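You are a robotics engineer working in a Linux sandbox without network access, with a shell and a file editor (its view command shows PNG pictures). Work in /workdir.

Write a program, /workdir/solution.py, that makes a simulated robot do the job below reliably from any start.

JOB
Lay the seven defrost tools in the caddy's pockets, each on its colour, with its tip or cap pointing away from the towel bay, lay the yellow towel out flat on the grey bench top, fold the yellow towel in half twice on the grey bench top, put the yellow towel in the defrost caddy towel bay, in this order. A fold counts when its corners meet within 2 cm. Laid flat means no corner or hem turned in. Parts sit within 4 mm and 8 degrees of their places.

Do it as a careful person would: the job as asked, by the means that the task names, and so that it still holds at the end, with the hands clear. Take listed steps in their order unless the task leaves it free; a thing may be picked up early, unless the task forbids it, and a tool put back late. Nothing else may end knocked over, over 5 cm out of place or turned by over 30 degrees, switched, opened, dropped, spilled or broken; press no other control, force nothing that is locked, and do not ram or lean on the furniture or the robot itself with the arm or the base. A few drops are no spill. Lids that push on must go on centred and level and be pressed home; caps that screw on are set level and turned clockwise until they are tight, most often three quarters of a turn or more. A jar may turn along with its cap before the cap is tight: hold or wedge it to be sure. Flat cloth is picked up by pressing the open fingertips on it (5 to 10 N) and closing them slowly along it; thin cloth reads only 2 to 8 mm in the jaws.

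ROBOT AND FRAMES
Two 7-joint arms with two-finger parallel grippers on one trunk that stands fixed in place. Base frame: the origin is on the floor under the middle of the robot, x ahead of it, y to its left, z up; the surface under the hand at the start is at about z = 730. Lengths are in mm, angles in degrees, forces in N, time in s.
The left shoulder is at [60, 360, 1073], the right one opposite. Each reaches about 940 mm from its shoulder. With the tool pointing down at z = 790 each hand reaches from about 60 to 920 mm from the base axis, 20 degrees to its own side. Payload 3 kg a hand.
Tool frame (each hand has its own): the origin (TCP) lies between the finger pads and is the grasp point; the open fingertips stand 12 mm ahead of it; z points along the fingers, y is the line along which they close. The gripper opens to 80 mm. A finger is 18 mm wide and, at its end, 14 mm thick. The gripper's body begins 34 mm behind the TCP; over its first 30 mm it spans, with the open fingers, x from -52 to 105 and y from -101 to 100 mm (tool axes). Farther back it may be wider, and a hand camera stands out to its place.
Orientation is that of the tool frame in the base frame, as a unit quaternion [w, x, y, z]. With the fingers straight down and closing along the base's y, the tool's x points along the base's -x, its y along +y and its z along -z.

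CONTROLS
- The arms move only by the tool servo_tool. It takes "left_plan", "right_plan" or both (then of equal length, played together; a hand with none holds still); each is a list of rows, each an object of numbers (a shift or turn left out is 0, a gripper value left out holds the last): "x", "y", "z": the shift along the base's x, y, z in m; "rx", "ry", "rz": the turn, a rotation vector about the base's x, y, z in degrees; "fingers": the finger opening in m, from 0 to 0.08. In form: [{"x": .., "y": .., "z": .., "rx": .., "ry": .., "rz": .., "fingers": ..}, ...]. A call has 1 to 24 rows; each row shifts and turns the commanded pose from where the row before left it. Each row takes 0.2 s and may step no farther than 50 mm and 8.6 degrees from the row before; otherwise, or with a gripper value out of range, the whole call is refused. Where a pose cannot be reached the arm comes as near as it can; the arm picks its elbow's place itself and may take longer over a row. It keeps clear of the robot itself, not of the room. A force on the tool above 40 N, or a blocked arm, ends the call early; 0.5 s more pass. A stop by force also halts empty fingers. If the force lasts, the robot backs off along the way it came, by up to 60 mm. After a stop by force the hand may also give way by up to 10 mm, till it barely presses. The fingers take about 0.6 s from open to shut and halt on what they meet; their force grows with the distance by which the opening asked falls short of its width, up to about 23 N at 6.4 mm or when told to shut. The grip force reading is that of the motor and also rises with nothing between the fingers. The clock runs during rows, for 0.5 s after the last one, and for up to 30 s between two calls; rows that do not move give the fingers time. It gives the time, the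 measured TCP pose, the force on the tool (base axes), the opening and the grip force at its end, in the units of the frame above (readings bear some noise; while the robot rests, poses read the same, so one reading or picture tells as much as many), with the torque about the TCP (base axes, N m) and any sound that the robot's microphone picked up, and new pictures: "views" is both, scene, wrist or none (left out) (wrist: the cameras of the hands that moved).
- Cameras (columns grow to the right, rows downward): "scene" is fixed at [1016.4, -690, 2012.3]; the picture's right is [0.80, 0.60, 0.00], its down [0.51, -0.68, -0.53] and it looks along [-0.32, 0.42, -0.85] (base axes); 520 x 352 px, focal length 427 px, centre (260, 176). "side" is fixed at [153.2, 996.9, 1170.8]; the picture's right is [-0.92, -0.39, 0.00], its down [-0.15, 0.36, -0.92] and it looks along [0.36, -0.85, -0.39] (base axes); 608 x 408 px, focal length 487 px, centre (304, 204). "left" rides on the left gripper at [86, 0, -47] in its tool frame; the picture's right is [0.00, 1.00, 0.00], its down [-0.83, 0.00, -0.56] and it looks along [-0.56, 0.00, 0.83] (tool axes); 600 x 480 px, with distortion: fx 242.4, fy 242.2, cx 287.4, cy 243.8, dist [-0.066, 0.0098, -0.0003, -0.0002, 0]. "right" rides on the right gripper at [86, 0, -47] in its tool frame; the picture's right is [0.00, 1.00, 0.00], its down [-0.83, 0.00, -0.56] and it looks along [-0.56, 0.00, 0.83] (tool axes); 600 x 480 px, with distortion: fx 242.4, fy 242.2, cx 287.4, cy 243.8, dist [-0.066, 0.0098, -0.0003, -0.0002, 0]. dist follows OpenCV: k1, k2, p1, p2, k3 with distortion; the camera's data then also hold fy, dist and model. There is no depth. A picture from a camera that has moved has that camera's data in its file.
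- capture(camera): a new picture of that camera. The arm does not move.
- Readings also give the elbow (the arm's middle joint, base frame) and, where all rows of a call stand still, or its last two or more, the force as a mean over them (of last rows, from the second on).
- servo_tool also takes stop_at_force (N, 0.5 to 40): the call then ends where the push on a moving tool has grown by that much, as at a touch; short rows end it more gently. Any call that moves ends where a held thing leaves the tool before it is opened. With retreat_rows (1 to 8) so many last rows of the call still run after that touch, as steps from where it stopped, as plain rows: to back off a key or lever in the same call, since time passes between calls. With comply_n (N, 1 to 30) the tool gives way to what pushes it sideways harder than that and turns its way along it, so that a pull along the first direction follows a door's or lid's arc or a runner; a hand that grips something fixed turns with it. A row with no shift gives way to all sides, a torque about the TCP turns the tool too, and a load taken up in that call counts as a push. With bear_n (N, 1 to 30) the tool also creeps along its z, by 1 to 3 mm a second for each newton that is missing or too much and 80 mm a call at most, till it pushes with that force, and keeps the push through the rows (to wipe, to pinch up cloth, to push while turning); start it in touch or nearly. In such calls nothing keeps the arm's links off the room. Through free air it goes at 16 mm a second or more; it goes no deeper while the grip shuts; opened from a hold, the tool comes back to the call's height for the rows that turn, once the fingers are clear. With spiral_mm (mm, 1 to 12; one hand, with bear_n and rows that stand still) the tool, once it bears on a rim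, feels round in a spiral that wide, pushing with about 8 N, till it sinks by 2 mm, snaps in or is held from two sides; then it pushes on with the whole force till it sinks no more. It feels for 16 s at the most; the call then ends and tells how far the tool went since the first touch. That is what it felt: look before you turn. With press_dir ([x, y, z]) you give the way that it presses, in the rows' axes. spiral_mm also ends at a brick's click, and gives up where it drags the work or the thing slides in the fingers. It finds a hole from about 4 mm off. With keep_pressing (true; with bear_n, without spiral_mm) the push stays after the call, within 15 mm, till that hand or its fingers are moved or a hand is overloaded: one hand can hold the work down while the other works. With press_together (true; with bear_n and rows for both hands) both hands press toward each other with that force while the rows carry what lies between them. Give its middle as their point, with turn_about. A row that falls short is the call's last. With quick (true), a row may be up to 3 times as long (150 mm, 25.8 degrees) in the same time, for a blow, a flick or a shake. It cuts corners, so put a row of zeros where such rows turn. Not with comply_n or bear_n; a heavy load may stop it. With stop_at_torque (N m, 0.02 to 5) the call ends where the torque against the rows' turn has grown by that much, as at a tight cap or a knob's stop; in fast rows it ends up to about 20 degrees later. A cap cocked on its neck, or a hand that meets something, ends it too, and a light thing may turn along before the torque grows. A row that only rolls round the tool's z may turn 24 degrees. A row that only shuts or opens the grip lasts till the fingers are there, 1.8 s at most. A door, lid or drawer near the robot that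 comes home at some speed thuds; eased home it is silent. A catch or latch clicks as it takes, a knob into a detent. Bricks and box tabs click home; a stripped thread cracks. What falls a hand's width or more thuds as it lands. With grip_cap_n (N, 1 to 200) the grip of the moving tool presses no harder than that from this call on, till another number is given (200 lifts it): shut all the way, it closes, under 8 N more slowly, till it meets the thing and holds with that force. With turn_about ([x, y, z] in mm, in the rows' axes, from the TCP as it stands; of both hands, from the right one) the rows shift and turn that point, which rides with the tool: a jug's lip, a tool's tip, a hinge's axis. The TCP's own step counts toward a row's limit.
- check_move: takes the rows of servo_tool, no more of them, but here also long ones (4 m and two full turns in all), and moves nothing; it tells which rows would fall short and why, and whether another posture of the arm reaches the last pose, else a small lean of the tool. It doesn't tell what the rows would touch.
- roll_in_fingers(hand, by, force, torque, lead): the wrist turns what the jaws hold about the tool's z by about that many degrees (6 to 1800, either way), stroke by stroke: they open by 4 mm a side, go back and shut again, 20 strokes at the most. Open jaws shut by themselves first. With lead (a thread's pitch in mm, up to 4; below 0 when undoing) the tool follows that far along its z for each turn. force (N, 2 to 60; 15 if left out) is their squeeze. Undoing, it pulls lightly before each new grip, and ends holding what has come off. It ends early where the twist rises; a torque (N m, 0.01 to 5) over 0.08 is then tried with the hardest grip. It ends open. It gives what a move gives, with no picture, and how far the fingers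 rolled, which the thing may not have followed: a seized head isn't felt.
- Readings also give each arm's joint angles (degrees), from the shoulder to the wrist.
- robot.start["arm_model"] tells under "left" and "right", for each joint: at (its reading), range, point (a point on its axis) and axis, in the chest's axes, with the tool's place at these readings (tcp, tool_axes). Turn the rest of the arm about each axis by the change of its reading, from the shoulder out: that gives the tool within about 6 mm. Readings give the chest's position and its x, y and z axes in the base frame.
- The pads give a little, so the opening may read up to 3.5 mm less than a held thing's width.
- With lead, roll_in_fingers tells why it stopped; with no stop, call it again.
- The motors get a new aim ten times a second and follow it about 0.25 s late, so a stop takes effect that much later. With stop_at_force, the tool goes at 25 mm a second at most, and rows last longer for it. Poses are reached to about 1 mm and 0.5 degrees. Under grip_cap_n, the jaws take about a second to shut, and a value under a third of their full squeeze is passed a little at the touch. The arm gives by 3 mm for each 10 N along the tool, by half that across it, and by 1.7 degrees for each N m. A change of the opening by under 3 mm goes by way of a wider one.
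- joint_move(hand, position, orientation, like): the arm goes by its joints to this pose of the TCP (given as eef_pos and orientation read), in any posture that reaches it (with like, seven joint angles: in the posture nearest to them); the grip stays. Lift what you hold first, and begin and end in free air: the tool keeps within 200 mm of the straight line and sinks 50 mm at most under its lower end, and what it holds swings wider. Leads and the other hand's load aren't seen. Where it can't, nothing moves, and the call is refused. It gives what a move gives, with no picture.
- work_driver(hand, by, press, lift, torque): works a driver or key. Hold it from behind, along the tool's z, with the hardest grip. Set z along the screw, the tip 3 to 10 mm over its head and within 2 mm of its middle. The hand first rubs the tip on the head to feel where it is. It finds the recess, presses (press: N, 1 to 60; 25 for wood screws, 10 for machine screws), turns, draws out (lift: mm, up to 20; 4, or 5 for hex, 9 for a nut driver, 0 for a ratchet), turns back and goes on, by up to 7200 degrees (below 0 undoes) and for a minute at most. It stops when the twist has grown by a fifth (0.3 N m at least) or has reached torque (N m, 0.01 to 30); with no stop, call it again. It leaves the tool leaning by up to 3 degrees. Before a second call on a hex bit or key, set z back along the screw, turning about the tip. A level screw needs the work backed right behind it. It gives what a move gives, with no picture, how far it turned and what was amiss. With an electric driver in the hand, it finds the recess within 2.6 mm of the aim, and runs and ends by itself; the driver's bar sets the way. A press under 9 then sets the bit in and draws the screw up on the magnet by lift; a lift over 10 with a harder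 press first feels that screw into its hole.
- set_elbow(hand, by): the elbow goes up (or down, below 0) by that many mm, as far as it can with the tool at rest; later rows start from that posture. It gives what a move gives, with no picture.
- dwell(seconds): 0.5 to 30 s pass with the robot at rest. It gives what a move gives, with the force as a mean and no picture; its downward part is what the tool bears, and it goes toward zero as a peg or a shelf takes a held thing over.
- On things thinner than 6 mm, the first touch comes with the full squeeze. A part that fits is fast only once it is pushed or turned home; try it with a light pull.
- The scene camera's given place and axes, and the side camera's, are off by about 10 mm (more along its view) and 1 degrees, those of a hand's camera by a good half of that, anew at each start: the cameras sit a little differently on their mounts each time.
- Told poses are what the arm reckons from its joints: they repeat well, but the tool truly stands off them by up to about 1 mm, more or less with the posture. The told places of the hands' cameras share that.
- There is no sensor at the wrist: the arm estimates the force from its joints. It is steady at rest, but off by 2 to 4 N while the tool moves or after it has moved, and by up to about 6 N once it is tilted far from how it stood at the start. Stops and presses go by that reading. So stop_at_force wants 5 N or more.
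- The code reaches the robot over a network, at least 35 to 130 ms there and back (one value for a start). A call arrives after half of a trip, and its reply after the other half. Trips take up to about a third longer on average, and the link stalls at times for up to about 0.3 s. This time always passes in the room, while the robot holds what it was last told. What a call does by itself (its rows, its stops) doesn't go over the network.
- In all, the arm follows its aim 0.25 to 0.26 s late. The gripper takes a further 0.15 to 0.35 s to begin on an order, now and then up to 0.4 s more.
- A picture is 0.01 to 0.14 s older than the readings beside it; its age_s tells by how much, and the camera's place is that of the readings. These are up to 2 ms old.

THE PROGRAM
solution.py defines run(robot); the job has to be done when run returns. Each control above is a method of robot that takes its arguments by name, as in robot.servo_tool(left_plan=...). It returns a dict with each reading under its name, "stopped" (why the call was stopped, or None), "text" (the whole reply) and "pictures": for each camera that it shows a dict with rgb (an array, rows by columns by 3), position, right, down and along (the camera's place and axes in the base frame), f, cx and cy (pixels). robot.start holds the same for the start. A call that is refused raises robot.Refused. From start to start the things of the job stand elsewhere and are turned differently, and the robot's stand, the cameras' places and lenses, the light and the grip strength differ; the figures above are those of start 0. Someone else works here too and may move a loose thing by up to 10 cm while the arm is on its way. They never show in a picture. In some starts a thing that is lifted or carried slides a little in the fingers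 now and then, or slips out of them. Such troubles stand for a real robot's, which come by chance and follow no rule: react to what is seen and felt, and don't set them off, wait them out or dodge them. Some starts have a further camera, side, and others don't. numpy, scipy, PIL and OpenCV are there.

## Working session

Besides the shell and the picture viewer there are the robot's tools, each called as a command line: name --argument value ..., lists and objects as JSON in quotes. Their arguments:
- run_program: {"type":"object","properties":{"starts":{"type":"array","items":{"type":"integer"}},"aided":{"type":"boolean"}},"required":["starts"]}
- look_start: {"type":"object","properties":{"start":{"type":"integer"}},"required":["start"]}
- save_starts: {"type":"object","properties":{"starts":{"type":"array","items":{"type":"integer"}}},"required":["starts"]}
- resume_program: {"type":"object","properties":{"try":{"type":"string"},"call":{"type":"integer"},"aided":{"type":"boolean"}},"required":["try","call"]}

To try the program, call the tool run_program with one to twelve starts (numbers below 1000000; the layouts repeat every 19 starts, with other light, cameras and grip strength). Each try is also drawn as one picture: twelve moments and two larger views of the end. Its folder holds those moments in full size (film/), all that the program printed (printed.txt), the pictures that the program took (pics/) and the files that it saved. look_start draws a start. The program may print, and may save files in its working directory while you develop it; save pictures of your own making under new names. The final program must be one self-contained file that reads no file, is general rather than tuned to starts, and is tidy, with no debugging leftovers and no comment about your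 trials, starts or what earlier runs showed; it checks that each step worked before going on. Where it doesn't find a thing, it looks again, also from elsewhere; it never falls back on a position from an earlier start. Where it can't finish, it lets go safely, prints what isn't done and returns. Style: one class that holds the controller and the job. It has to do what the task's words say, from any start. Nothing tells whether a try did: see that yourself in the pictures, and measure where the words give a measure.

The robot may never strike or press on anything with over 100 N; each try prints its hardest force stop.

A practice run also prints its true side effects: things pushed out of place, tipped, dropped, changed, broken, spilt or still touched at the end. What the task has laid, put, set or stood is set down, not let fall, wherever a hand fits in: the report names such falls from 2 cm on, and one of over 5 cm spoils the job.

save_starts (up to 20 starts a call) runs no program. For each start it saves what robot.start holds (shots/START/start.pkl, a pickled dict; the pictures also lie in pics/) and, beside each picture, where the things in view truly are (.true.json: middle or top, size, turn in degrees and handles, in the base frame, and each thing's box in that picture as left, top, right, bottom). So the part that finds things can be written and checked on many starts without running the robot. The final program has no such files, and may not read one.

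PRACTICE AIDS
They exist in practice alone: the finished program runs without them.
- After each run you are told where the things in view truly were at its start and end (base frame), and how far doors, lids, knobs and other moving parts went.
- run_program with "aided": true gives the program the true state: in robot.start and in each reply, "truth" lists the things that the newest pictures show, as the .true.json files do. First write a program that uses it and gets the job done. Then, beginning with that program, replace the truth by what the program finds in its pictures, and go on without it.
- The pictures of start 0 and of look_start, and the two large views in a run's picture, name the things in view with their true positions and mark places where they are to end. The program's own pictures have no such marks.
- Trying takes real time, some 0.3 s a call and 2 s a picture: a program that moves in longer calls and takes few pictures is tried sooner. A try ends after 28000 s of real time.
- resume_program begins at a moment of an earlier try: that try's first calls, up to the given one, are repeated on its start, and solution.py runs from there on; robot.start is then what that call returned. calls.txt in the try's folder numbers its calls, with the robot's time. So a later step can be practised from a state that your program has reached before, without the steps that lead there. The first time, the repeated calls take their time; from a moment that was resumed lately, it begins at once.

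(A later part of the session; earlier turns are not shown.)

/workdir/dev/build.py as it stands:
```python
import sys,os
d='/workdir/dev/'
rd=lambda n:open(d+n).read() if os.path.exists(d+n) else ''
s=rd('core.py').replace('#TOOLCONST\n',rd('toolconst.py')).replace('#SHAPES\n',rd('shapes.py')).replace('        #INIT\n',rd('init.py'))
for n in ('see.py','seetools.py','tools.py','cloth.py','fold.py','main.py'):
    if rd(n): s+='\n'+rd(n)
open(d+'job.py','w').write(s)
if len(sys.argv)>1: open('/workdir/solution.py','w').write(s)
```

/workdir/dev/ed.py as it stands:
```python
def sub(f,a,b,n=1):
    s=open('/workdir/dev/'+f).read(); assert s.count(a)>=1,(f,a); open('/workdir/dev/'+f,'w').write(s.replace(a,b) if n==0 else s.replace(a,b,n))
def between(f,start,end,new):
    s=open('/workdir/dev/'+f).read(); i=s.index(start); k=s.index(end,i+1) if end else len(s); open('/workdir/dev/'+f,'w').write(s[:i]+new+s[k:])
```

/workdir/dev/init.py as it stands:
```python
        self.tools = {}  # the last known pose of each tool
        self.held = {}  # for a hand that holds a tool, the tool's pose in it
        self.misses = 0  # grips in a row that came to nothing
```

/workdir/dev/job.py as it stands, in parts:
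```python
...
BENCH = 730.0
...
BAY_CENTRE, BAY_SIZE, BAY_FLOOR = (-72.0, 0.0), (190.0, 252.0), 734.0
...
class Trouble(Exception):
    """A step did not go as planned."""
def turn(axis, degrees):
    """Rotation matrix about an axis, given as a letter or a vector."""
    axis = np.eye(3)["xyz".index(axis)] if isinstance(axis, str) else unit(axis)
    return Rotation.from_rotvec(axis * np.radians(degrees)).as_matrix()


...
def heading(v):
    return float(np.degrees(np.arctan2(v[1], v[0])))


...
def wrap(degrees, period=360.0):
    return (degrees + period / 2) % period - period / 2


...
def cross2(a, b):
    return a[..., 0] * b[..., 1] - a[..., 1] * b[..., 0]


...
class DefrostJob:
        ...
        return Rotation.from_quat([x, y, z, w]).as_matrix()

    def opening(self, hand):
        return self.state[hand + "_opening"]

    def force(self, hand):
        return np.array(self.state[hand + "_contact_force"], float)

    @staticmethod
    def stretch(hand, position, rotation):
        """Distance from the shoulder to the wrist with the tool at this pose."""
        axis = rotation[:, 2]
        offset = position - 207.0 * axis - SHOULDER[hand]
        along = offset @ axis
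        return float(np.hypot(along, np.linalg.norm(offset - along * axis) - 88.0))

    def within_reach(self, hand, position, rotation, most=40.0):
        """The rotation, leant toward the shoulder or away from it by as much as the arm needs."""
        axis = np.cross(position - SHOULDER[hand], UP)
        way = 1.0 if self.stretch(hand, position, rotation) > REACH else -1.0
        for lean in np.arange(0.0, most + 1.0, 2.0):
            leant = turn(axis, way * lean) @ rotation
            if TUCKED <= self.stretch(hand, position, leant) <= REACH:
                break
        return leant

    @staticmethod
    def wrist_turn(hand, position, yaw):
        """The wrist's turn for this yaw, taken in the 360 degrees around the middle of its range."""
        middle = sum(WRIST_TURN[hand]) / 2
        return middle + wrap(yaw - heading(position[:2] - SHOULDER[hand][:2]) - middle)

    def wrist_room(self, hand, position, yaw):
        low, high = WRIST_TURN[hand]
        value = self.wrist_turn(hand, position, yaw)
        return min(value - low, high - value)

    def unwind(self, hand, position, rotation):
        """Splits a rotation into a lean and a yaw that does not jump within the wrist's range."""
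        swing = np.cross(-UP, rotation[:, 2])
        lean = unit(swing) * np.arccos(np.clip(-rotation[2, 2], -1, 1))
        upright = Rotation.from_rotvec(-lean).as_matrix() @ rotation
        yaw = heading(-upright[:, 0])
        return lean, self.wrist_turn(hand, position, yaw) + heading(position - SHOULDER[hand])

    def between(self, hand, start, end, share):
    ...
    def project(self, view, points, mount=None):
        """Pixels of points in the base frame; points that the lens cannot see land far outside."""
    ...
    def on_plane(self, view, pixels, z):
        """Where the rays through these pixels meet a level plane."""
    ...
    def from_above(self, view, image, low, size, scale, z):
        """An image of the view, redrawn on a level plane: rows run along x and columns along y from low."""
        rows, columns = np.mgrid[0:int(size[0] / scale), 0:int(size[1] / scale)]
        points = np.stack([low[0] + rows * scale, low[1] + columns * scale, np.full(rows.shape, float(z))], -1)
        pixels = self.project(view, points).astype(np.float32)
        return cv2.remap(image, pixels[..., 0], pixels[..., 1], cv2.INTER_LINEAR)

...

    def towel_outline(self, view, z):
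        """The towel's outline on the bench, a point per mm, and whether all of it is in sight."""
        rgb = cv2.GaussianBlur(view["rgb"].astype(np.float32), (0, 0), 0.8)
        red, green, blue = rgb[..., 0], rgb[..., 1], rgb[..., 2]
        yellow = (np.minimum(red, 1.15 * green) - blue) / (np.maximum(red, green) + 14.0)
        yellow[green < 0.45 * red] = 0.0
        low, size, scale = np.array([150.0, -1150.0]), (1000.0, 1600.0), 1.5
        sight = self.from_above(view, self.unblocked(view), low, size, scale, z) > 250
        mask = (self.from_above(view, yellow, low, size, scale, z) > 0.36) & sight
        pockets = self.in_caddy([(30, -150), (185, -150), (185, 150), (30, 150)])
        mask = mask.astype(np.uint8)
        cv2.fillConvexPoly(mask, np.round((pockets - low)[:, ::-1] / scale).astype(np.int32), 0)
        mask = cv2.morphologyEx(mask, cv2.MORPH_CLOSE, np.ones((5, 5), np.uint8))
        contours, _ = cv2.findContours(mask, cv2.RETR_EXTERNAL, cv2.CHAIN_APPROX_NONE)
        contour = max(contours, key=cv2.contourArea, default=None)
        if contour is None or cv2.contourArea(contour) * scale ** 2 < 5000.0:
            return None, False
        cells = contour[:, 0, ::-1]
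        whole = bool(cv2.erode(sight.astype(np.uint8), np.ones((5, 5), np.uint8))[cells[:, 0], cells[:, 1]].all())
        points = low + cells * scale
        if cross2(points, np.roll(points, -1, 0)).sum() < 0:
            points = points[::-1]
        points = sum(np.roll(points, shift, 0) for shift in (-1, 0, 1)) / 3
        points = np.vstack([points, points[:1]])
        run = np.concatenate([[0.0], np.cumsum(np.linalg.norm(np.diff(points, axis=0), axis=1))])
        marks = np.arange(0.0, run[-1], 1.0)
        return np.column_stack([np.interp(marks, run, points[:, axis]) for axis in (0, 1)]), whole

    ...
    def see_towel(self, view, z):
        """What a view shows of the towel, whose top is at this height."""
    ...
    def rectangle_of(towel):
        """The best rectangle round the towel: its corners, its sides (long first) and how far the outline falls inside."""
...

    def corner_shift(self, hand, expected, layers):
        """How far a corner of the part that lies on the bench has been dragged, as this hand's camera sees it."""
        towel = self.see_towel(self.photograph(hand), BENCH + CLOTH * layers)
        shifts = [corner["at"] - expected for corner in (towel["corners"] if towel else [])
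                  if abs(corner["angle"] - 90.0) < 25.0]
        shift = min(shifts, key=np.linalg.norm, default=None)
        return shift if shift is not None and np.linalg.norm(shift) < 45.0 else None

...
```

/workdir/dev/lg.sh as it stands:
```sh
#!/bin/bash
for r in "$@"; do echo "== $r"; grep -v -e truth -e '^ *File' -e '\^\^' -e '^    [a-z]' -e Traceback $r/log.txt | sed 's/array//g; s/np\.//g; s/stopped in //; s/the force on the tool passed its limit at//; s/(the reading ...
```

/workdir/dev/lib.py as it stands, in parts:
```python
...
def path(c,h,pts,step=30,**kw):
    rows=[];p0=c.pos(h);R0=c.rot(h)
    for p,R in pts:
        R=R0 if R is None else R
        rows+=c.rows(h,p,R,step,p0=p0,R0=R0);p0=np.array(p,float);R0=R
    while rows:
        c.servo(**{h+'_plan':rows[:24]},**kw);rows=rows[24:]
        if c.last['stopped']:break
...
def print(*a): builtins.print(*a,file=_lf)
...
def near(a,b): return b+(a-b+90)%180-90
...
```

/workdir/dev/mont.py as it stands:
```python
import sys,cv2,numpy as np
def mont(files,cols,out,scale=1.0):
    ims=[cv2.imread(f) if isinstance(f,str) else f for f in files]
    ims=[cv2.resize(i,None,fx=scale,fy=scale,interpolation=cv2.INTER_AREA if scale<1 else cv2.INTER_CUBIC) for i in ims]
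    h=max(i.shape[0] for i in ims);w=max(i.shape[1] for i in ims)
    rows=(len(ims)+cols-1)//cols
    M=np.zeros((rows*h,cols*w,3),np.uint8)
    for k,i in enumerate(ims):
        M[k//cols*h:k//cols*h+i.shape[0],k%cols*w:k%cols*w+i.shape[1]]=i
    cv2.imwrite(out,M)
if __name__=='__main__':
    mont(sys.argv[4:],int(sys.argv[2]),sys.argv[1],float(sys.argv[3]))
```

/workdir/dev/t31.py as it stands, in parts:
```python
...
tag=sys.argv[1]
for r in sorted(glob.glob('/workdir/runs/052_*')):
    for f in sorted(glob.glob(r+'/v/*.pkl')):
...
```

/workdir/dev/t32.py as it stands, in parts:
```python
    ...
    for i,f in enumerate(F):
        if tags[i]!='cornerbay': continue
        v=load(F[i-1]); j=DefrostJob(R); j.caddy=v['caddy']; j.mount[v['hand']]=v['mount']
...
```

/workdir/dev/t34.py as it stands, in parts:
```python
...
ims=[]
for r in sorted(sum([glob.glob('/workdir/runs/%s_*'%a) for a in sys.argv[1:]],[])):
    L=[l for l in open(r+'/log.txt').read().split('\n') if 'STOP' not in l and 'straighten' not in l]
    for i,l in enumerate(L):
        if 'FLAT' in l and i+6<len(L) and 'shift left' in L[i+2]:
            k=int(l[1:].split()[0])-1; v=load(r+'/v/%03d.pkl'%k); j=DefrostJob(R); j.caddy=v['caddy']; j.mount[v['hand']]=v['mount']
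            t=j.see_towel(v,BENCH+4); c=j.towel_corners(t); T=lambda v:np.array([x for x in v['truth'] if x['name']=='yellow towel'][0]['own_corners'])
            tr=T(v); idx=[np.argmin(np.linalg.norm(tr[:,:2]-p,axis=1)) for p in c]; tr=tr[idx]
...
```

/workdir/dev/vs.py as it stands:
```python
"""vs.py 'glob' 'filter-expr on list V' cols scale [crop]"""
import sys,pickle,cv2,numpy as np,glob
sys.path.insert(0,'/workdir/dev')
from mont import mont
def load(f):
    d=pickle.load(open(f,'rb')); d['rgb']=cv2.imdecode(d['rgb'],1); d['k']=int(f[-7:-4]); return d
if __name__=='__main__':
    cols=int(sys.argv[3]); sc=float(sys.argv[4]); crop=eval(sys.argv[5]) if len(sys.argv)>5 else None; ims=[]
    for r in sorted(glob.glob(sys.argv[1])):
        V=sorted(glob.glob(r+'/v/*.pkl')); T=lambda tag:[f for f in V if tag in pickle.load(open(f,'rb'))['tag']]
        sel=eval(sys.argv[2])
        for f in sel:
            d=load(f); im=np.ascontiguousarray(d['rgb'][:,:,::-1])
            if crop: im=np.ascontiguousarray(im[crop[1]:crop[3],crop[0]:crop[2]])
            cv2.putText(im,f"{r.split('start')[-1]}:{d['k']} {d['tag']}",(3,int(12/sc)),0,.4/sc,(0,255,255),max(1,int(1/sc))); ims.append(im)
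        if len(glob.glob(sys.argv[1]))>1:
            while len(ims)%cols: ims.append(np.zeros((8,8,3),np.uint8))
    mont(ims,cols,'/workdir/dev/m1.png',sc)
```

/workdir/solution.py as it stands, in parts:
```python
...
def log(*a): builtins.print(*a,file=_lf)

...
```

View /workdir/dev/m1.png

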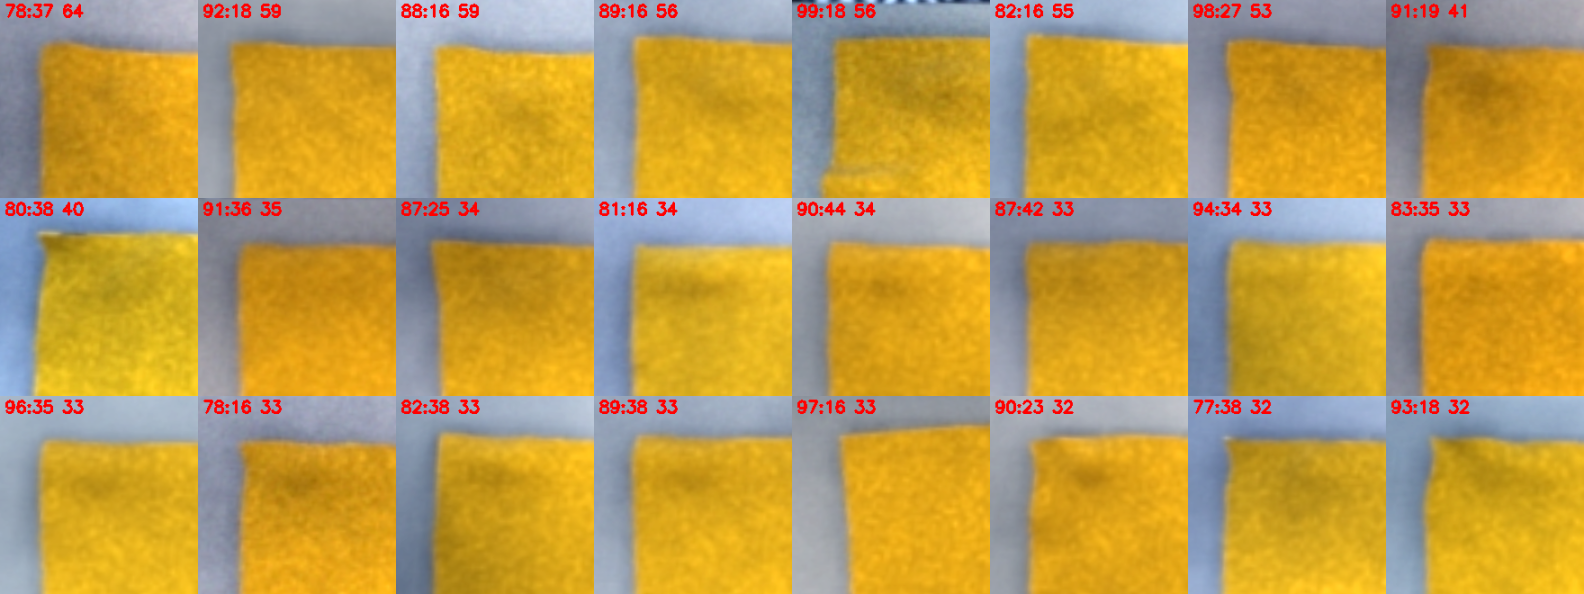

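```bash
cd /workdir; cat > dev/t35.py <<'E'
import sys,glob,re,pickle,numpy as np,cv2
sys.path.insert(0,'/workdir/dev')
from job import *
from vs import load
from mont import mont
class R: start={}
f=lambda a:'('+','.join('%3.0f'%x for x in a)+')'
A=[];ims=[]
for r in sorted(sum([glob.glob('/workdir/runs/%s_*'%a) for a in sys.argv[1:]],[])):
    L=[l for l in open(r+'/log.txt').read().split('\n') if 'STOP' not in l and 'straighten' not in l]
    for i,l in enumerate(L):
        if 'FLAT' in l and i+6<len(L) and 'shift left' in L[i+2]:
            k=int(l[1:].split()[0])-1; T=lambda v:np.array([x for x in v['truth'] if x['name']=='yellow towel'][0]['own_corners'])
            fin=[x for x in L[i+3:i+7] if 'SEEN' in x][0]; v2=load(r+'/v/%03d.pkl'%(int(fin[1:].split()[0])-1)); e=T(v2)
            j=DefrostJob(R); j.caddy=v2['caddy']; j.mount[v2['hand']]=v2['mount']
            tr=T(load(r+'/v/%03d.pkl'%k)); near=np.argsort(tr[:,0])[:2]; near=near[np.argsort(-tr[near,1])]; far=np.argsort(tr[:,0])[2:]; far=far[np.argsort(-tr[far,1])]
            mid=T(load(r+'/v/%03d.pkl'%(k+2))); e=e[np.argsort(-e[:,1])]; mid=mid[np.argsort(-mid[:,1])]; off=[]
            for a,b in ((e[:2],mid[:2]),(e[2:],mid[2:])):
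                n=np.argmin(a[:,2]) if abs(a[0,2]-a[1,2])>2 and 0 else np.argmin(np.linalg.norm(a-b[np.argmin(b[:,2])],axis=1)+(a[:,2]>736)*8); off.append((a[1-n]-a[n])[:2])
            t=j.see_towel(v2,BENCH+8); b,sd,fl=j.rectangle_of(t); m=b.mean(0); yaw=wrap(heading(b[1]-b[0]),90.); o=(t['outline']-m)@turn('z',yaw)[:2,:2]
            def ext(ax,c,h=8): s=o[np.abs(o[:,1-ax]-c)<h,ax]; return np.median(s[s>0])-np.median(s[s<0])
            M=[ext(0,172),ext(0,0),ext(0,-172),ext(1,50),ext(1,0),ext(1,-45)]
            A.append([*off[0],*off[1],*M,*sd]); print(r[-2:],'%2d'%k,f(off[0]),f(off[1]),f(M),f([*sd,fl]))
            ims.append((off[1][0],j.from_above(v2,v2['rgb'],m-(100,230),(200,460),1.2,738),'%s:%d %s %s'%(r[-2:],k,f(off[0]),f(off[1]))))
A=np.array(A); np.set_printoptions(precision=2,suppress=True,linewidth=200); print(np.corrcoef(A.T)[:4,4:])
ims.sort(key=lambda x:-x[0]); out=[]
for o,im,s in ims[:8]+ims[20:24]+ims[-4:]:
    g=im.astype(np.float32); g=np.clip(g/np.percentile(g[...,0],95)*240,0,255).astype(np.uint8); im=np.ascontiguousarray(g[:,:,::-1]); cv2.putText(im,s,(5,14),0,.5,(0,0,255),1); out.append(im)
mont(out,4,'/workdir/dev/m1.png',1)
E
python3 dev/t35.py 042 052
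```

```text
76 18 ( -4,  8) (-10,  7) (144,144,144,401,398,397) (411,154, 12)
77 22 ( -4,  7) (  1, 10) (144,146,149,402,401,403) (415,149, 10)
77 38 ( -1,  8) (  2, 12) (144,146,147,405,401,403) (412,150,  8)
78 16 ( -1,  3) (  3,  6) (143,146,149,399,401,406) (412,149,  9)
78 37 ( -7,  7) ( 21, 18) (146,146,150,405,403,405) (410,158, 15)
79 23 (  3,  1) (  1,  8) (146,146,146,400,400,402) (406,150,  7)
80 19 (  0,  7) (  2, 10) (144,146,146,404,402,406) (416,148, 11)
80 38 (  4,  2) (  6, 12) (143,143,147,401,390,393) (405,152, 12)
81 16 ( -4, 10) (  6, 12) (145,144,149,405,402,401) (414,150, 11)
81 37 ( -5, 13) (  7, 17) (145,144,150,407,405,401) (416,150, 12)
82 16 (  1,  3) ( 19, 15) (145,144,152,402,401,402) (407,155, 13)
82 38 (  1,  1) ( -3,  4) (146,147,146,402,401,402) (407,150,  7)
83 15 ( -4,  3) (  0, 10) (145,147,144,405,403,406) (414,149, 12)
83 35 ( -4,  6) (  1, 17) (144,149,148,404,402,405) (410,152, 11)
84 19 ( -7,  7) (  0, 19) (143,147,146,405,400,401) (414,150, 10)
84 40 ( -7,  6) (  3, 12) (143,146,147,406,404,405) (420,149, 11)
85 18 ( -5,  9) ( -4, 12) (143,147,143,402,399,396) (406,155, 16)
85 39 (  0,  5) ( -1,  8) (144,144,146,399,398,399) (407,148,  9)
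86 16 ( -1,  9) (  3,  7) (147,145,145,401,397,395) (411,153, 17)
86 37 ( -4,  5) ( -2,  7) (146,146,147,405,402,404) (411,151,  9)
87 25 ( -6,  5) (  7, 18) (145,148,148,405,405,404) (415,150, 11)
87 42 ( -8, 12) (  7, 17) (146,146,152,410,406,406) (420,153, 14)
88 16 ( -8,  8) ( 19, 20) (144,146,150,403,400,401) (407,157, 16)
88 32 ( -5,  6) (  4, 13) (145,147,148,402,399,401) (411,151, 12)
88 48 ( -3,  6) (  1, 10) (143,146,149,402,401,406) (411,151, 10)
89 16 ( -2,  4) ( 16, 12) (146,144,148,399,399,402) (408,154, 13)
89 38 ( -6,  9) (  6, 14) (146,148,149,406,402,408) (418,151, 13)
90 23 ( -7,  6) (  5, 12) (145,146,146,407,402,407) (420,151, 14)
90 44 ( -8,  7) (  2, 15) (141,149,150,408,403,404) (415,153, 15)
91 19 (  8,  0) ( 14,  7) (149,144,147,399,399,400) (409,151, 12)
91 36 ( -7,  8) ( 10, 14) (146,146,149,406,401,402) (417,150, 13)
92 18 (  0,  6) ( 15, 19) (146,148,151,405,403,407) (413,160, 19)
92 35 ( -5, 11) (  6, 19) (146,148,150,411,408,404) (418,152, 12)
93 18 ( -5,  0) (  4,  6) (144,145,146,399,401,405) (414,148, 11)
93 34 ( -2,  4) (  0,  6) (146,144,144,401,401,398) (408,152, 11)
94 16 ( -1,  3) ( -2,  8) (142,146,142,396,398,401) (405,148,  9)
94 34 ( -5,  7) (  8,  8) (143,144,146,402,399,404) (415,148, 12)
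95 18 ( -3,  4) (  6, 13) (144,149,150,402,399,401) (409,152, 13)
95 40 ( -4,  7) (  6,  7) (146,146,148,402,402,403) (412,152, 10)
96 17 ( -3,  2) ( -7,  6) (144,149,146,399,398,399) (407,152, 11)
96 35 ( -5, 10) (  7, 11) (144,145,149,407,402,407) (418,149, 14)
97 16 ( -3,  3) ( -2,  7) (144,147,146,400,400,404) (409,149,  6)
97 40 (-10,  6) ( -1, 10) (145,147,147,402,401,406) (419,149, 11)
98 27 (  0, 10) ( 17, 19) (143,146,150,404,403,404) (410,156, 17)
99 18 ( -1,  6) ( 15,  9) (146,144,148,398,399,403) (408,154, 14)
99 41 (  1, -1) ( -1,  5) (146,147,145,398,400,401) (402,150,  6)
[[ 0.23 -0.35 -0.18 -0.55 -0.45 -0.38 -0.62  0.01]
 [-0.05  0.01  0.38  0.69  0.45  0.14  0.57  0.22]
 [ 0.23 -0.23  0.68  0.15  0.19  0.22  0.03  0.54]
 [-0.12  0.27  0.65  0.66  0.47  0.24  0.32  0.49]]
```

View /workdir/dev/m1.png

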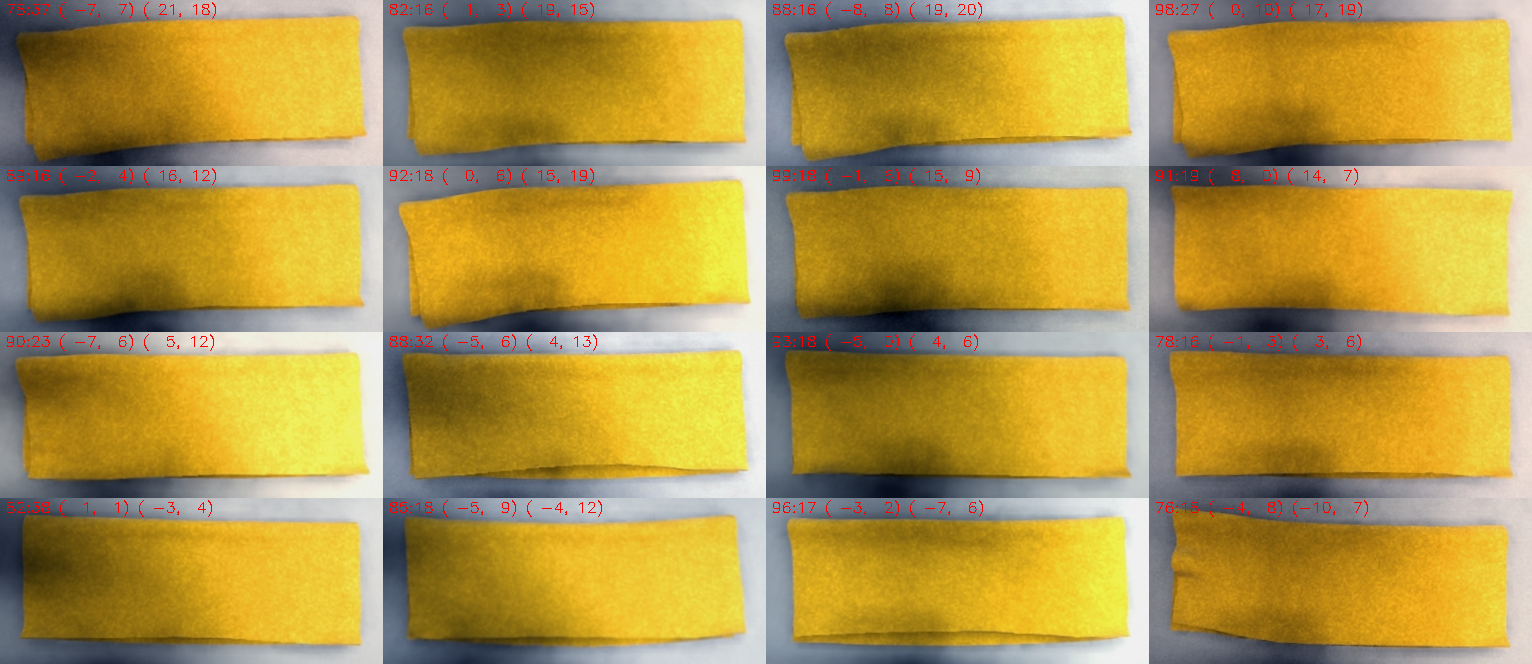

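```bash
cd /workdir; cat > dev/t36.py <<'E'
import sys,glob,re,pickle,numpy as np,cv2
sys.path.insert(0,'/workdir/dev')
from job import *
from vs import load
from mont import mont
class R: start={}
f=lambda a:'('+','.join('%3.0f'%x for x in a)+')'
def edge(shade,inside,rim):
    """shade: rows along the edge, columns across, outward; 0.5 mm a cell"""
    sm=cv2.GaussianBlur(shade,(0,0),sigmaX=1.0,sigmaY=2.0)
    step=np.zeros_like(sm); step[:,4:-4]=np.abs(sm[:,2:-6]-sm[:,6:-2]-0.5*(sm[:,:-8]-sm[:,8:]))*0
    bend=np.zeros_like(sm); bend[:,3:-3]=sm[:,:-6]+sm[:,6:]-2*sm[:,3:-3]
    bend*=inside
    n=len(bend); rows=np.arange(n); best=np.zeros(bend.shape[1]); slopes=np.zeros(bend.shape[1])
    for s in np.arange(-0.24,0.25,0.02):
        M=np.float32([[1,s,-s*(n-1)],[0,1,0]])
        b=cv2.warpAffine(bend,M,bend.shape[::-1],flags=cv2.INTER_LINEAR|cv2.WARP_INVERSE_MAP).mean(0)
        sc=np.zeros_like(b); sc[2:-2]=b[4:]-b[:-4]
        slopes=np.where(sc>best,s,slopes); best=np.maximum(best,sc)
    return best,slopes
rows=[]
for r in sorted(glob.glob('/workdir/runs/052_*')):
    for fn in sorted(glob.glob(r+'/v/*.pkl')):
        if pickle.load(open(fn,'rb'))['tag'] not in sys.argv[1:]: continue
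        v=load(fn); j=DefrostJob(R); j.caddy=v['caddy']; j.mount[v['hand']]=v['mount']
        T=[x for x in v['truth'] if x['name']=='yellow towel']
        if not T: continue
        c=np.array(T[0]['own_corners']); gap=max(np.linalg.norm((p-q)[:2]) for p in c for q in c)
        if gap>40: continue
        c=c[np.argsort(c[:,2])]; z=(BAY_FLOOR if v['tag']=='cornerbay' else BENCH)+14
        t=j.see_towel(v,z); o=t['outline']; tip=o[np.argmax(o.sum(1))]; low=tip-70
        rgb=j.from_above(v,cv2.GaussianBlur(v['rgb'].astype(np.float32),(0,0),0.5),low,(100,100),0.5,z)
        red,green,blue=np.moveaxis(rgb,2,0); yellow=(np.minimum(red,1.15*green)-blue)/(np.maximum(red,green)+14.0); mask=(cv2.GaussianBlur(yellow,(0,0),1)>0.36).astype(np.uint8)
        shade=np.log(red+green+10); ins=cv2.erode(mask,np.ones((9,9),np.uint8))
        b1,s1=edge(shade[30:110],ins[30:110],0); b2,s2=edge(shade.T[30:110].copy(),ins.T[30:110],0)
        g=np.clip(rgb/np.percentile(rgb[...,0],95)*240,0,255).astype(np.uint8); im=cv2.resize(np.ascontiguousarray(g[:,:,::-1]),None,fx=1.6,fy=1.6)
        for n,p in enumerate(c):
            q=j.on_plane(v,j.project(v,p),z)[0]; px=((q[:2]-low)/0.5*1.6)[::-1].astype(int)
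            cv2.circle(im,tuple(int(a) for a in px),3,[(255,0,0),(0,160,0),(0,0,255),(255,0,255)][n],-1)
        cv2.polylines(im,[np.column_stack([np.arange(200)*1.6,176-b1*500]).astype(np.int32)],False,(255,255,255))
        cv2.polylines(im,[np.column_stack([176-b2*500,np.arange(200)*1.6]).astype(np.int32)],False,(255,255,0))
        cv2.putText(im,'%s:%d %d|%.0f %.0f'%(r[-2:],v['k'],gap,b1[70:].max()*1000,b2[70:].max()*1000),(5,310),0,.6,(0,255,0),2)
        rows.append((gap,im))
rows.sort(key=lambda r:r[0]); print(len(rows))
mont([r[1] for r in rows],6,'/workdir/dev/m1.png',0.9)
E
python3 dev/t36.py cornerbay
```

```text
21
```

View /workdir/dev/m1.png

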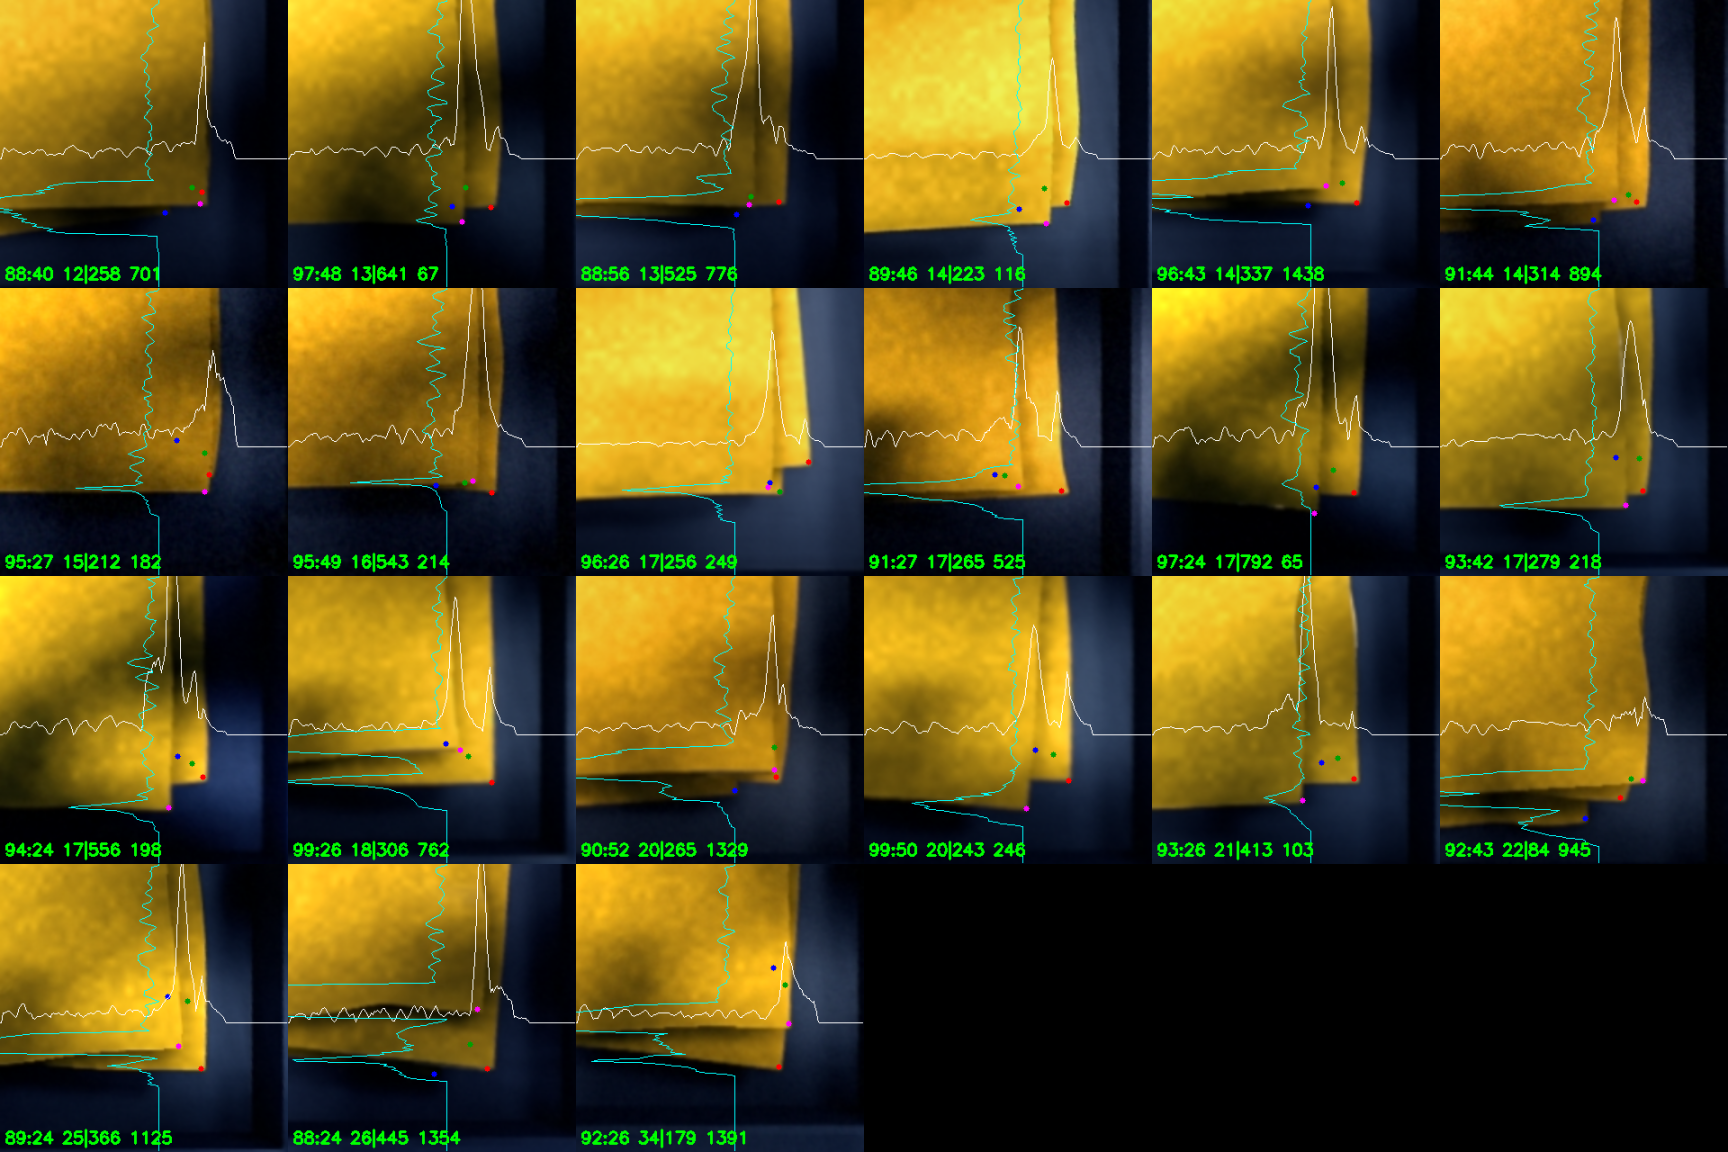

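```bash
cd /workdir; python3 - <<'E'
import sys; sys.path.insert(0,'dev')
from ed import *
sub('cloth.py','''    def towel_outline(self, view, z):
        """The towel's outline on the bench, a point per mm, and whether all of it is in sight."""
        rgb = cv2.GaussianBlur(view["rgb"].astype(np.float32), (0, 0), 0.8)
        red, green, blue = rgb[..., 0], rgb[..., 1], rgb[..., 2]
        yellow = (np.minimum(red, 1.15 * green) - blue) / (np.maximum(red, green) + 14.0)
        yellow[green < 0.45 * red] = 0.0
        low, size''','''    @staticmethod
    def yellowness(view):
        red, green, blue = cv2.split(cv2.GaussianBlur(view["rgb"].astype(np.float32), (0, 0), 0.8))
        return (np.minimum(red, 1.15 * green) - blue) / (np.maximum(red, green) + 14.0) * (green >= 0.45 * red)

    def towel_outline(self, view, z):
        """The towel's outline on the bench, a point per mm, and whether all of it is in sight."""
        low, size''')
sub('cloth.py','self.from_above(view, yellow, low, size, scale, z) > 0.36','self.from_above(view, self.yellowness(view), low, size, scale, z) > 0.36')
sub('fold.py','''    def corner_shift(self''','''    @staticmethod
    def first_edge(shade):
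        """The first straight edge from light to dark that crosses these rows: its column in row 0 and its slope."""
        shade = cv2.GaussianBlur(shade, (0, 0), sigmaX=1.0, sigmaY=2.0)
        steps = cv2.filter2D(shade, -1, np.array([[-1.0, 0, 0, 2, 1, 0, -1, -2, 0, 0, 1]]))
        slopes, rows = np.arange(-0.24, 0.25, 0.02), np.arange(30, 110)[:, None]
        columns = np.arange(60, shade.shape[1] - 20)
        scores = np.array([steps[rows, np.round(columns + slope * (rows - 70)).astype(int)].mean(0) for slope in slopes])
        best = scores.max(0)
        peaks = [k for k in range(len(best)) if best[k] > 0.15 and best[k] == best[max(k - 6, 0):k + 7].max()]
        if not peaks:
            raise Trouble("the towel's upper layer could not be made out")
        slope = slopes[np.argmax(scores[:, peaks[0]])]
        return columns[peaks[0]] - 70 * slope, slope

    def visible_corners(self, view, tip, z):
        """The corners that show where the four layers end: the top one's by its shadow, the others' in the outline."""
        low, size, scale = tip - 70.0, (100.0, 100.0), 0.5
        shade = np.log(self.from_above(view, view["rgb"][..., :2].sum(2, np.float32), low, size, scale, z) + 10.0)
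        (side, side_slope), (hem, hem_slope) = self.first_edge(shade), self.first_edge(shade.T.copy())
        cells = [np.linalg.solve([[1.0, -hem_slope], [-side_slope, 1.0]], [hem, side])]
        mask = (self.from_above(view, self.yellowness(view), low, size, scale, z) > 0.3).astype(np.uint8)
        outline = max(cv2.findContours(mask, cv2.RETR_EXTERNAL, cv2.CHAIN_APPROX_NONE)[0], key=cv2.contourArea)[:, 0, ::-1]
        before, after = outline - np.roll(outline, 9, 0), np.roll(outline, -9, 0) - outline
        bend = np.degrees(np.arctan2(cross2(before, after), (before * after).sum(1)))
        cells += [cell for k, cell in enumerate(outline)
                  if bend[k] > 40.0 and bend[k] == np.roll(bend, 6 - k)[:13].max() and 60 < cell.min() and cell.max() < 190]
        return low + scale * np.array(cells)

    def corner_shift(self''')
E
python3 dev/build.py
cat > dev/t37.py <<'E'
import sys,glob,re,pickle,numpy as np,cv2
sys.path.insert(0,'/workdir/dev')
from job import *
from vs import load
from mont import mont
class R: start={}
rows=[]
for r in sorted(glob.glob('/workdir/runs/%s_*'%sys.argv[1])):
    for fn in sorted(glob.glob(r+'/v/*.pkl')):
        if pickle.load(open(fn,'rb'))['tag'] not in sys.argv[2:]: continue
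        v=load(fn); j=DefrostJob(R); j.caddy=v['caddy']; j.mount[v['hand']]=v['mount']
        T=[x for x in v['truth'] if x['name']=='yellow towel']
        if not T: continue
        D=lambda c:max(np.linalg.norm((p-q)[:2]) for p in c for q in c)
        c=np.array(T[0]['own_corners']); gap=D(c)
        if gap>60: continue
        c=c[np.argsort(c[:,2])]; z=(BAY_FLOOR if 'bay' in v['tag'] else BENCH)+14
        t=j.see_towel(v,z); o=t['outline']; tip=o[np.argmax(o.sum(1))]; low=tip-70
        rgb=j.from_above(v,v['rgb'].astype(np.float32),low+30,(65,65),0.2,z)
        g=np.clip(rgb/np.percentile(rgb[...,0],95)*240,0,255).astype(np.uint8); im=np.ascontiguousarray(g[:,:,::-1])
        P=lambda q:tuple(int(a) for a in ((q[:2]-low-30)/0.2)[::-1])
        for n,p in enumerate(c): cv2.circle(im,P(j.on_plane(v,j.project(v,p),z)[0]),3,[(255,0,0),(0,160,0),(0,0,255),(255,0,255)][n],-1)
        try: S=j.visible_corners(v,tip,z)
        except Trouble: S=np.zeros((1,2))
        for n,q in enumerate(S): cv2.circle(im,P(q),7,(255,255,255) if n else (255,255,0),2)
        cv2.putText(im,'%s:%d %.0f est %.1f'%(r[-2:],v['k'],gap,D(S)),(5,20),0,.7,(0,0,255),2)
        rows.append((gap,im))
rows.sort(key=lambda r:r[0]); print(len(rows))
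mont([r[1] for r in rows],6,'/workdir/dev/m1.png',0.8)
E
python3 dev/t37.py 052 cornerbay
```

```text
22
```

View /workdir/dev/m1.png

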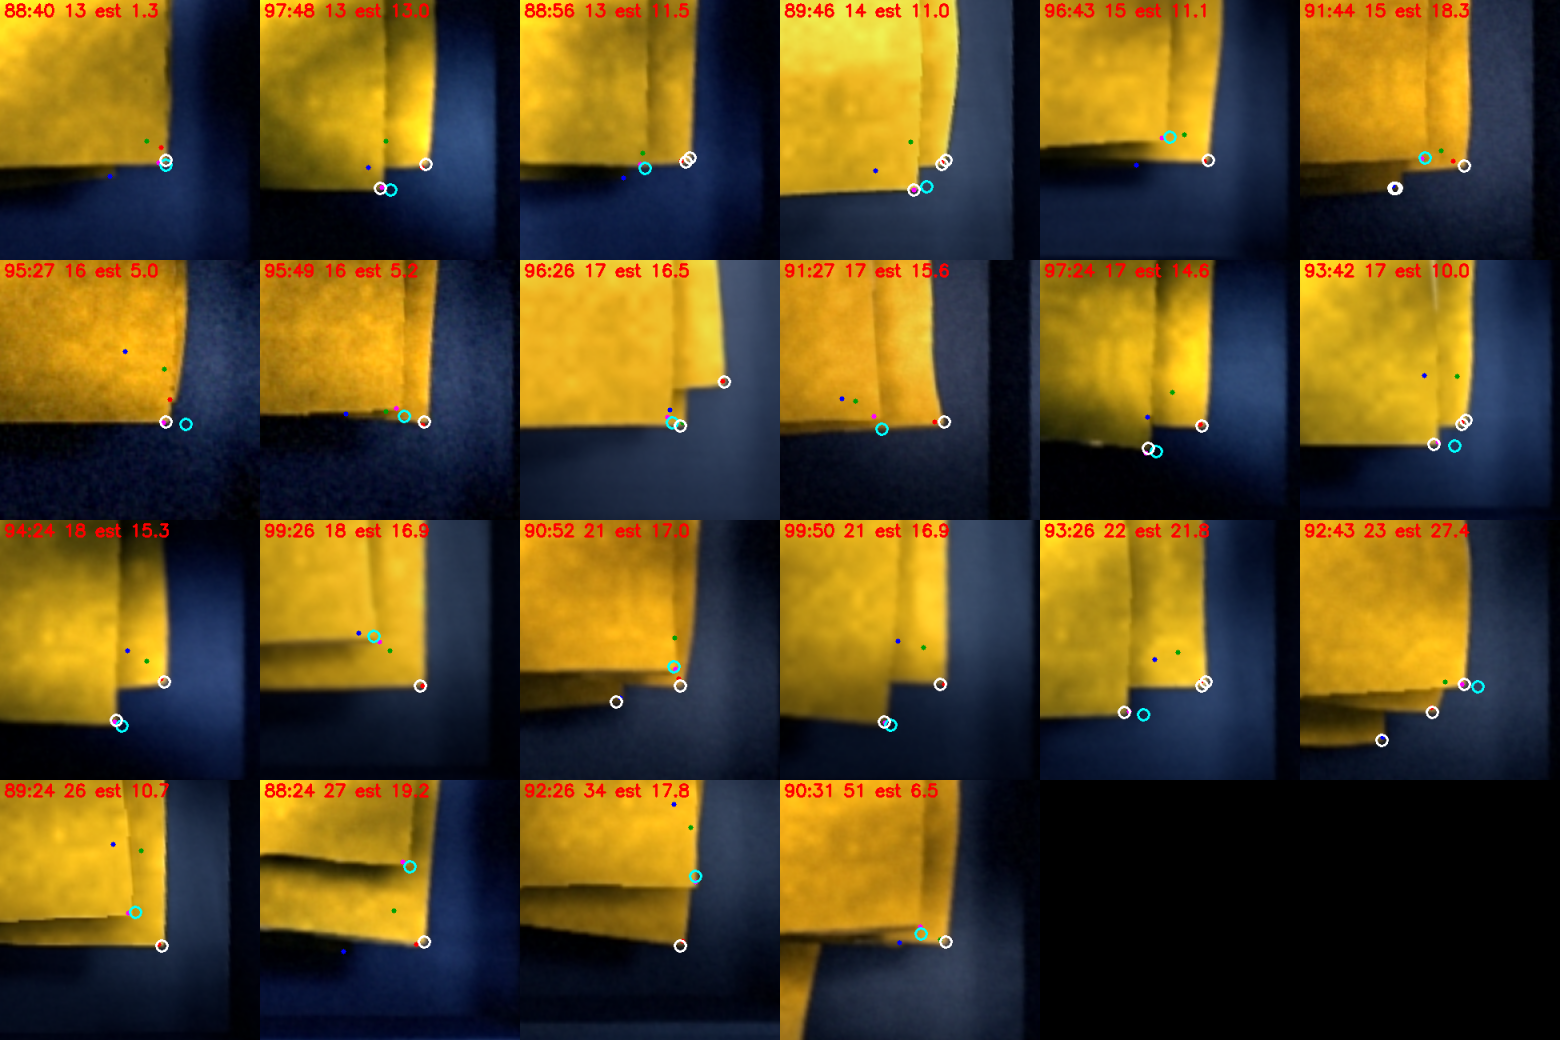

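```bash
cd /workdir; python3 - <<'E'
import sys; sys.path.insert(0,'dev')
from ed import *
sub('fold.py','and 60 < cell.min() and cell.max() < 190]','and cell.min() > 12]')
E
python3 dev/build.py; sed -i 's/^mont(/print([(round(r[0]),r[2]) for r in rows])\nmont(/; s/rows.append((gap,im))/rows.append((gap,im,round(D(S),1)))/' dev/t37.py; python3 dev/t37.py 052 cornerbay;  python3 dev/t37.py 052 corner; W=260 dev/lg.sh runs/052_start98 | tail -42; grep -h CAL runs/052_*/log.txt | cut -c1-60
```

```text
22
[(13, np.float64(45.0)), (13, np.float64(13.0)), (13, np.float64(11.5)), (14, np.float64(11.0)), (15, np.float64(11.1)), (15, np.float64(62.0)), (16, np.float64(5.0)), (16, np.float64(5.2)), (17, np.float64(16.5)), (17, np.float64(15.6)), (17, np.float64(14.6)), (17, np.float64(10.0)), (18, np.float64(15.3)), (18, np.float64(16.9)), (21, np.float64(17.0)), (21, np.float64(16.9)), (22, np.float64(21.8)), (23, np.float64(27.4)), (26, np.float64(10.7)), (27, np.float64(19.2)), (34, np.float64(17.8)), (51, np.float64(47.0))]
24
[(8, np.float64(5.5)), (8, np.float64(0.0)), (9, np.float64(3.3)), (9, np.float64(3.1)), (10, np.float64(6.7)), (12, np.float64(1.9)), (12, np.float64(4.6)), (12, np.float64(2.7)), (12, np.float64(6.5)), (13, np.float64(6.2)), (13, np.float64(10.4)), (13, np.float64(10.1)), (14, np.float64(58.6)), (15, np.float64(8.9)), (15, np.float64(4.3)), (16, np.float64(38.1)), (17, np.float64(10.8)), (18, np.float64(18.1)), (18, np.float64(15.6)), (18, np.float64(19.2)), (19, np.float64(18.4)), (19, np.float64(52.2)), (22, np.float64(1.0)), (23, np.float64(21.9))]
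 STOP 314 row 17 (left hand): the arm was blocked (arm near the other arm)
 FAIL left want [648.4 243.9 931. ] at [659.8 108.2 930.7] [0.0, 27.2, 23.4, 106.2, -3.9, 45.7, -66.5] [271.9, 328.0, 1319.0]
 FAIL right want [648.3 117.9 931. ] at [657.3 -15.6 931.8] [31.8, 31.2, -3.8, 96.4, 12.2, 49.4, -69.0] [261.9, -241.0, 1301.1]
 []
With the towel: row 17 (left hand): the arm was blocked (arm near the other arm)
[36 c324 t0 r1641] step draw 0.19
[36 c324 t0 r1641] DRAW [ 617.8 -324.1]
 STOP 327 row 4 (right hand): the force on the tool changed by as much as was asked
[36 c330 t745 r1688] pinch [] [('right', ([ 595. , -297.3, 772.5]), 310, 9.2, 32.5)]
[37 c338 t0 r1768] step draw 0.23
[37 c338 t0 r1768] DRAW [ 631.7 -269. ]
 STOP 341 row 4 (right hand): the force on the tool changed by as much as was asked
[37 c344 t778 r1798] pinch ['right'] [('right', ([ 614.7, -238.3, 761.7]), 298, 0.0, 27.0)]
 STOP 347 row 4 (right hand): the force on the tool changed by as much as was asked
[37 c351 t788 r1828] pinch [] [('right', ([ 613.3, -234.5, 762. ]), 298, 8.8, 28.8)]
[38 c359 t0 r1887] step draw 0.22
[38 c359 t0 r1887] DRAW [ 595.4 -279.9]
 STOP 362 row 4 (right hand): the force on the tool changed by as much as was asked
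[38 c365 t822 r1916] pinch [] [('right', ([ 595.9, -245.3, 766.8]), 88, 8.8, 32.1)]
[39 c373 t0 r1981] step draw 0.27
[39 c373 t0 r1981] DRAW [ 617.6 -300.9]
[39 c379 t858 r2016] pinch [] [('right', ([ 606.6, -267.3, 758.7]), 289, 6.8, 12.7)]
[40 c387 t0 r2069] step draw 0.48
[40 c387 t0 r2069] DRAW [ 478.6 -405.6]
[40 c394 t898 r2105] pinch [] [('right', ([ 510.8, -394.5, 757.9]), 199, 5.4, 5.8)]
[41 c402 t0 r2153] step draw 0.42
[41 c402 t0 r2153] DRAW [ 707.4 -433.8]
[41 c408 t932 r2185] pinch [] [('right', ([ 675.4, -418.1, 756.3]), 333, 6.8, 14.2)]
[42 c416 t0 r2235] step draw 0.46
[42 c416 t0 r2235] DRAW [681.6 -77. ]
[42 c422 t963 r2258] pinch [] [('right', ([652.8, -97.6, 761.7]), 35, 10.5, 31.0)]
[43 c430 t0 r2317] step draw 0.42
[43 c430 t0 r2317] DRAW [ 583.5 -435.1]
[43 c436 t1000 r2347] pinch [] [('right', ([ 608.3, -411.5, 759.1]), 43, 5.4, 5.9)]
[44 c443 t0 r2385] step diagonal 0.45
[44 c443 t0 r2385] SPREAD [([584.7, -62.8]), ([ 638.2, -454.7])] (float64(-65.27062406319601), 420.0, 240.0, float64(331.3678828184766), float64(671.3678828184766), 46.0)
 STOP 451 row 3 (right hand): the held thing left the tool
[44 c451 t1038 r2420] pinch ['right'] [('left', ([583.5, -62.1, 753.9]), -119, 7.1, 14.9), ('right', ([ 638.3, -454.6, 755.3]), 81, 0.0, 27.7)]
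[44 c457 t1047 r2442] pinch [] [('right', ([ 638.7, -451.7, 754.6]), 81, 3.7, 34.9)]
[45 c464 t0 r2490] step draw 0.56
[45 c464 t0 r2490] DRAW [ 456.4 -351.5]
[45 c471 t1083 r2512] pinch [] [('right', ([ 490.1, -343.5, 755. ]), 193, 4.4, 34.9)]
[11 c25 t38 r52] CAL [485.82, 120.92, 0.15] {'left': [-1.08,
[11 c25 t39 r55] CAL [586.0, 119.7, -0.03] {'left': [-4.17, 
[11 c25 t40 r55] CAL [536.3, 169.57, 0.08] {'left': [0.94, 7
[11 c25 t40 r55] CAL [635.89, 170.72, -0.0] {'left': [-3.08,
[11 c25 t39 r53] CAL [585.77, 169.9, 0.06] {'left': [2.54, -
[11 c25 t40 r57] CAL [586.16, 119.74, -0.11] {'left': [-0.83
[11 c25 t42 r58] CAL [535.32, 219.64, -0.14] {'left': [3.23,
[11 c25 t40 r55] CAL [535.21, 170.55, 0.05] {'left': [3.59, 
[11 c25 t40 r55] CAL [534.88, 169.36, -0.03] {'left': [-1.97
[11 c25 t41 r56] CAL [534.26, 169.98, 0.01] {'left': [-3.76,
[11 c25 t38 r55] CAL [636.37, 169.89, -0.05] {'left': [2.37,
[11 c25 t37 r54] CAL [634.84, 169.39, -0.1] {'left': [0.56, 
```

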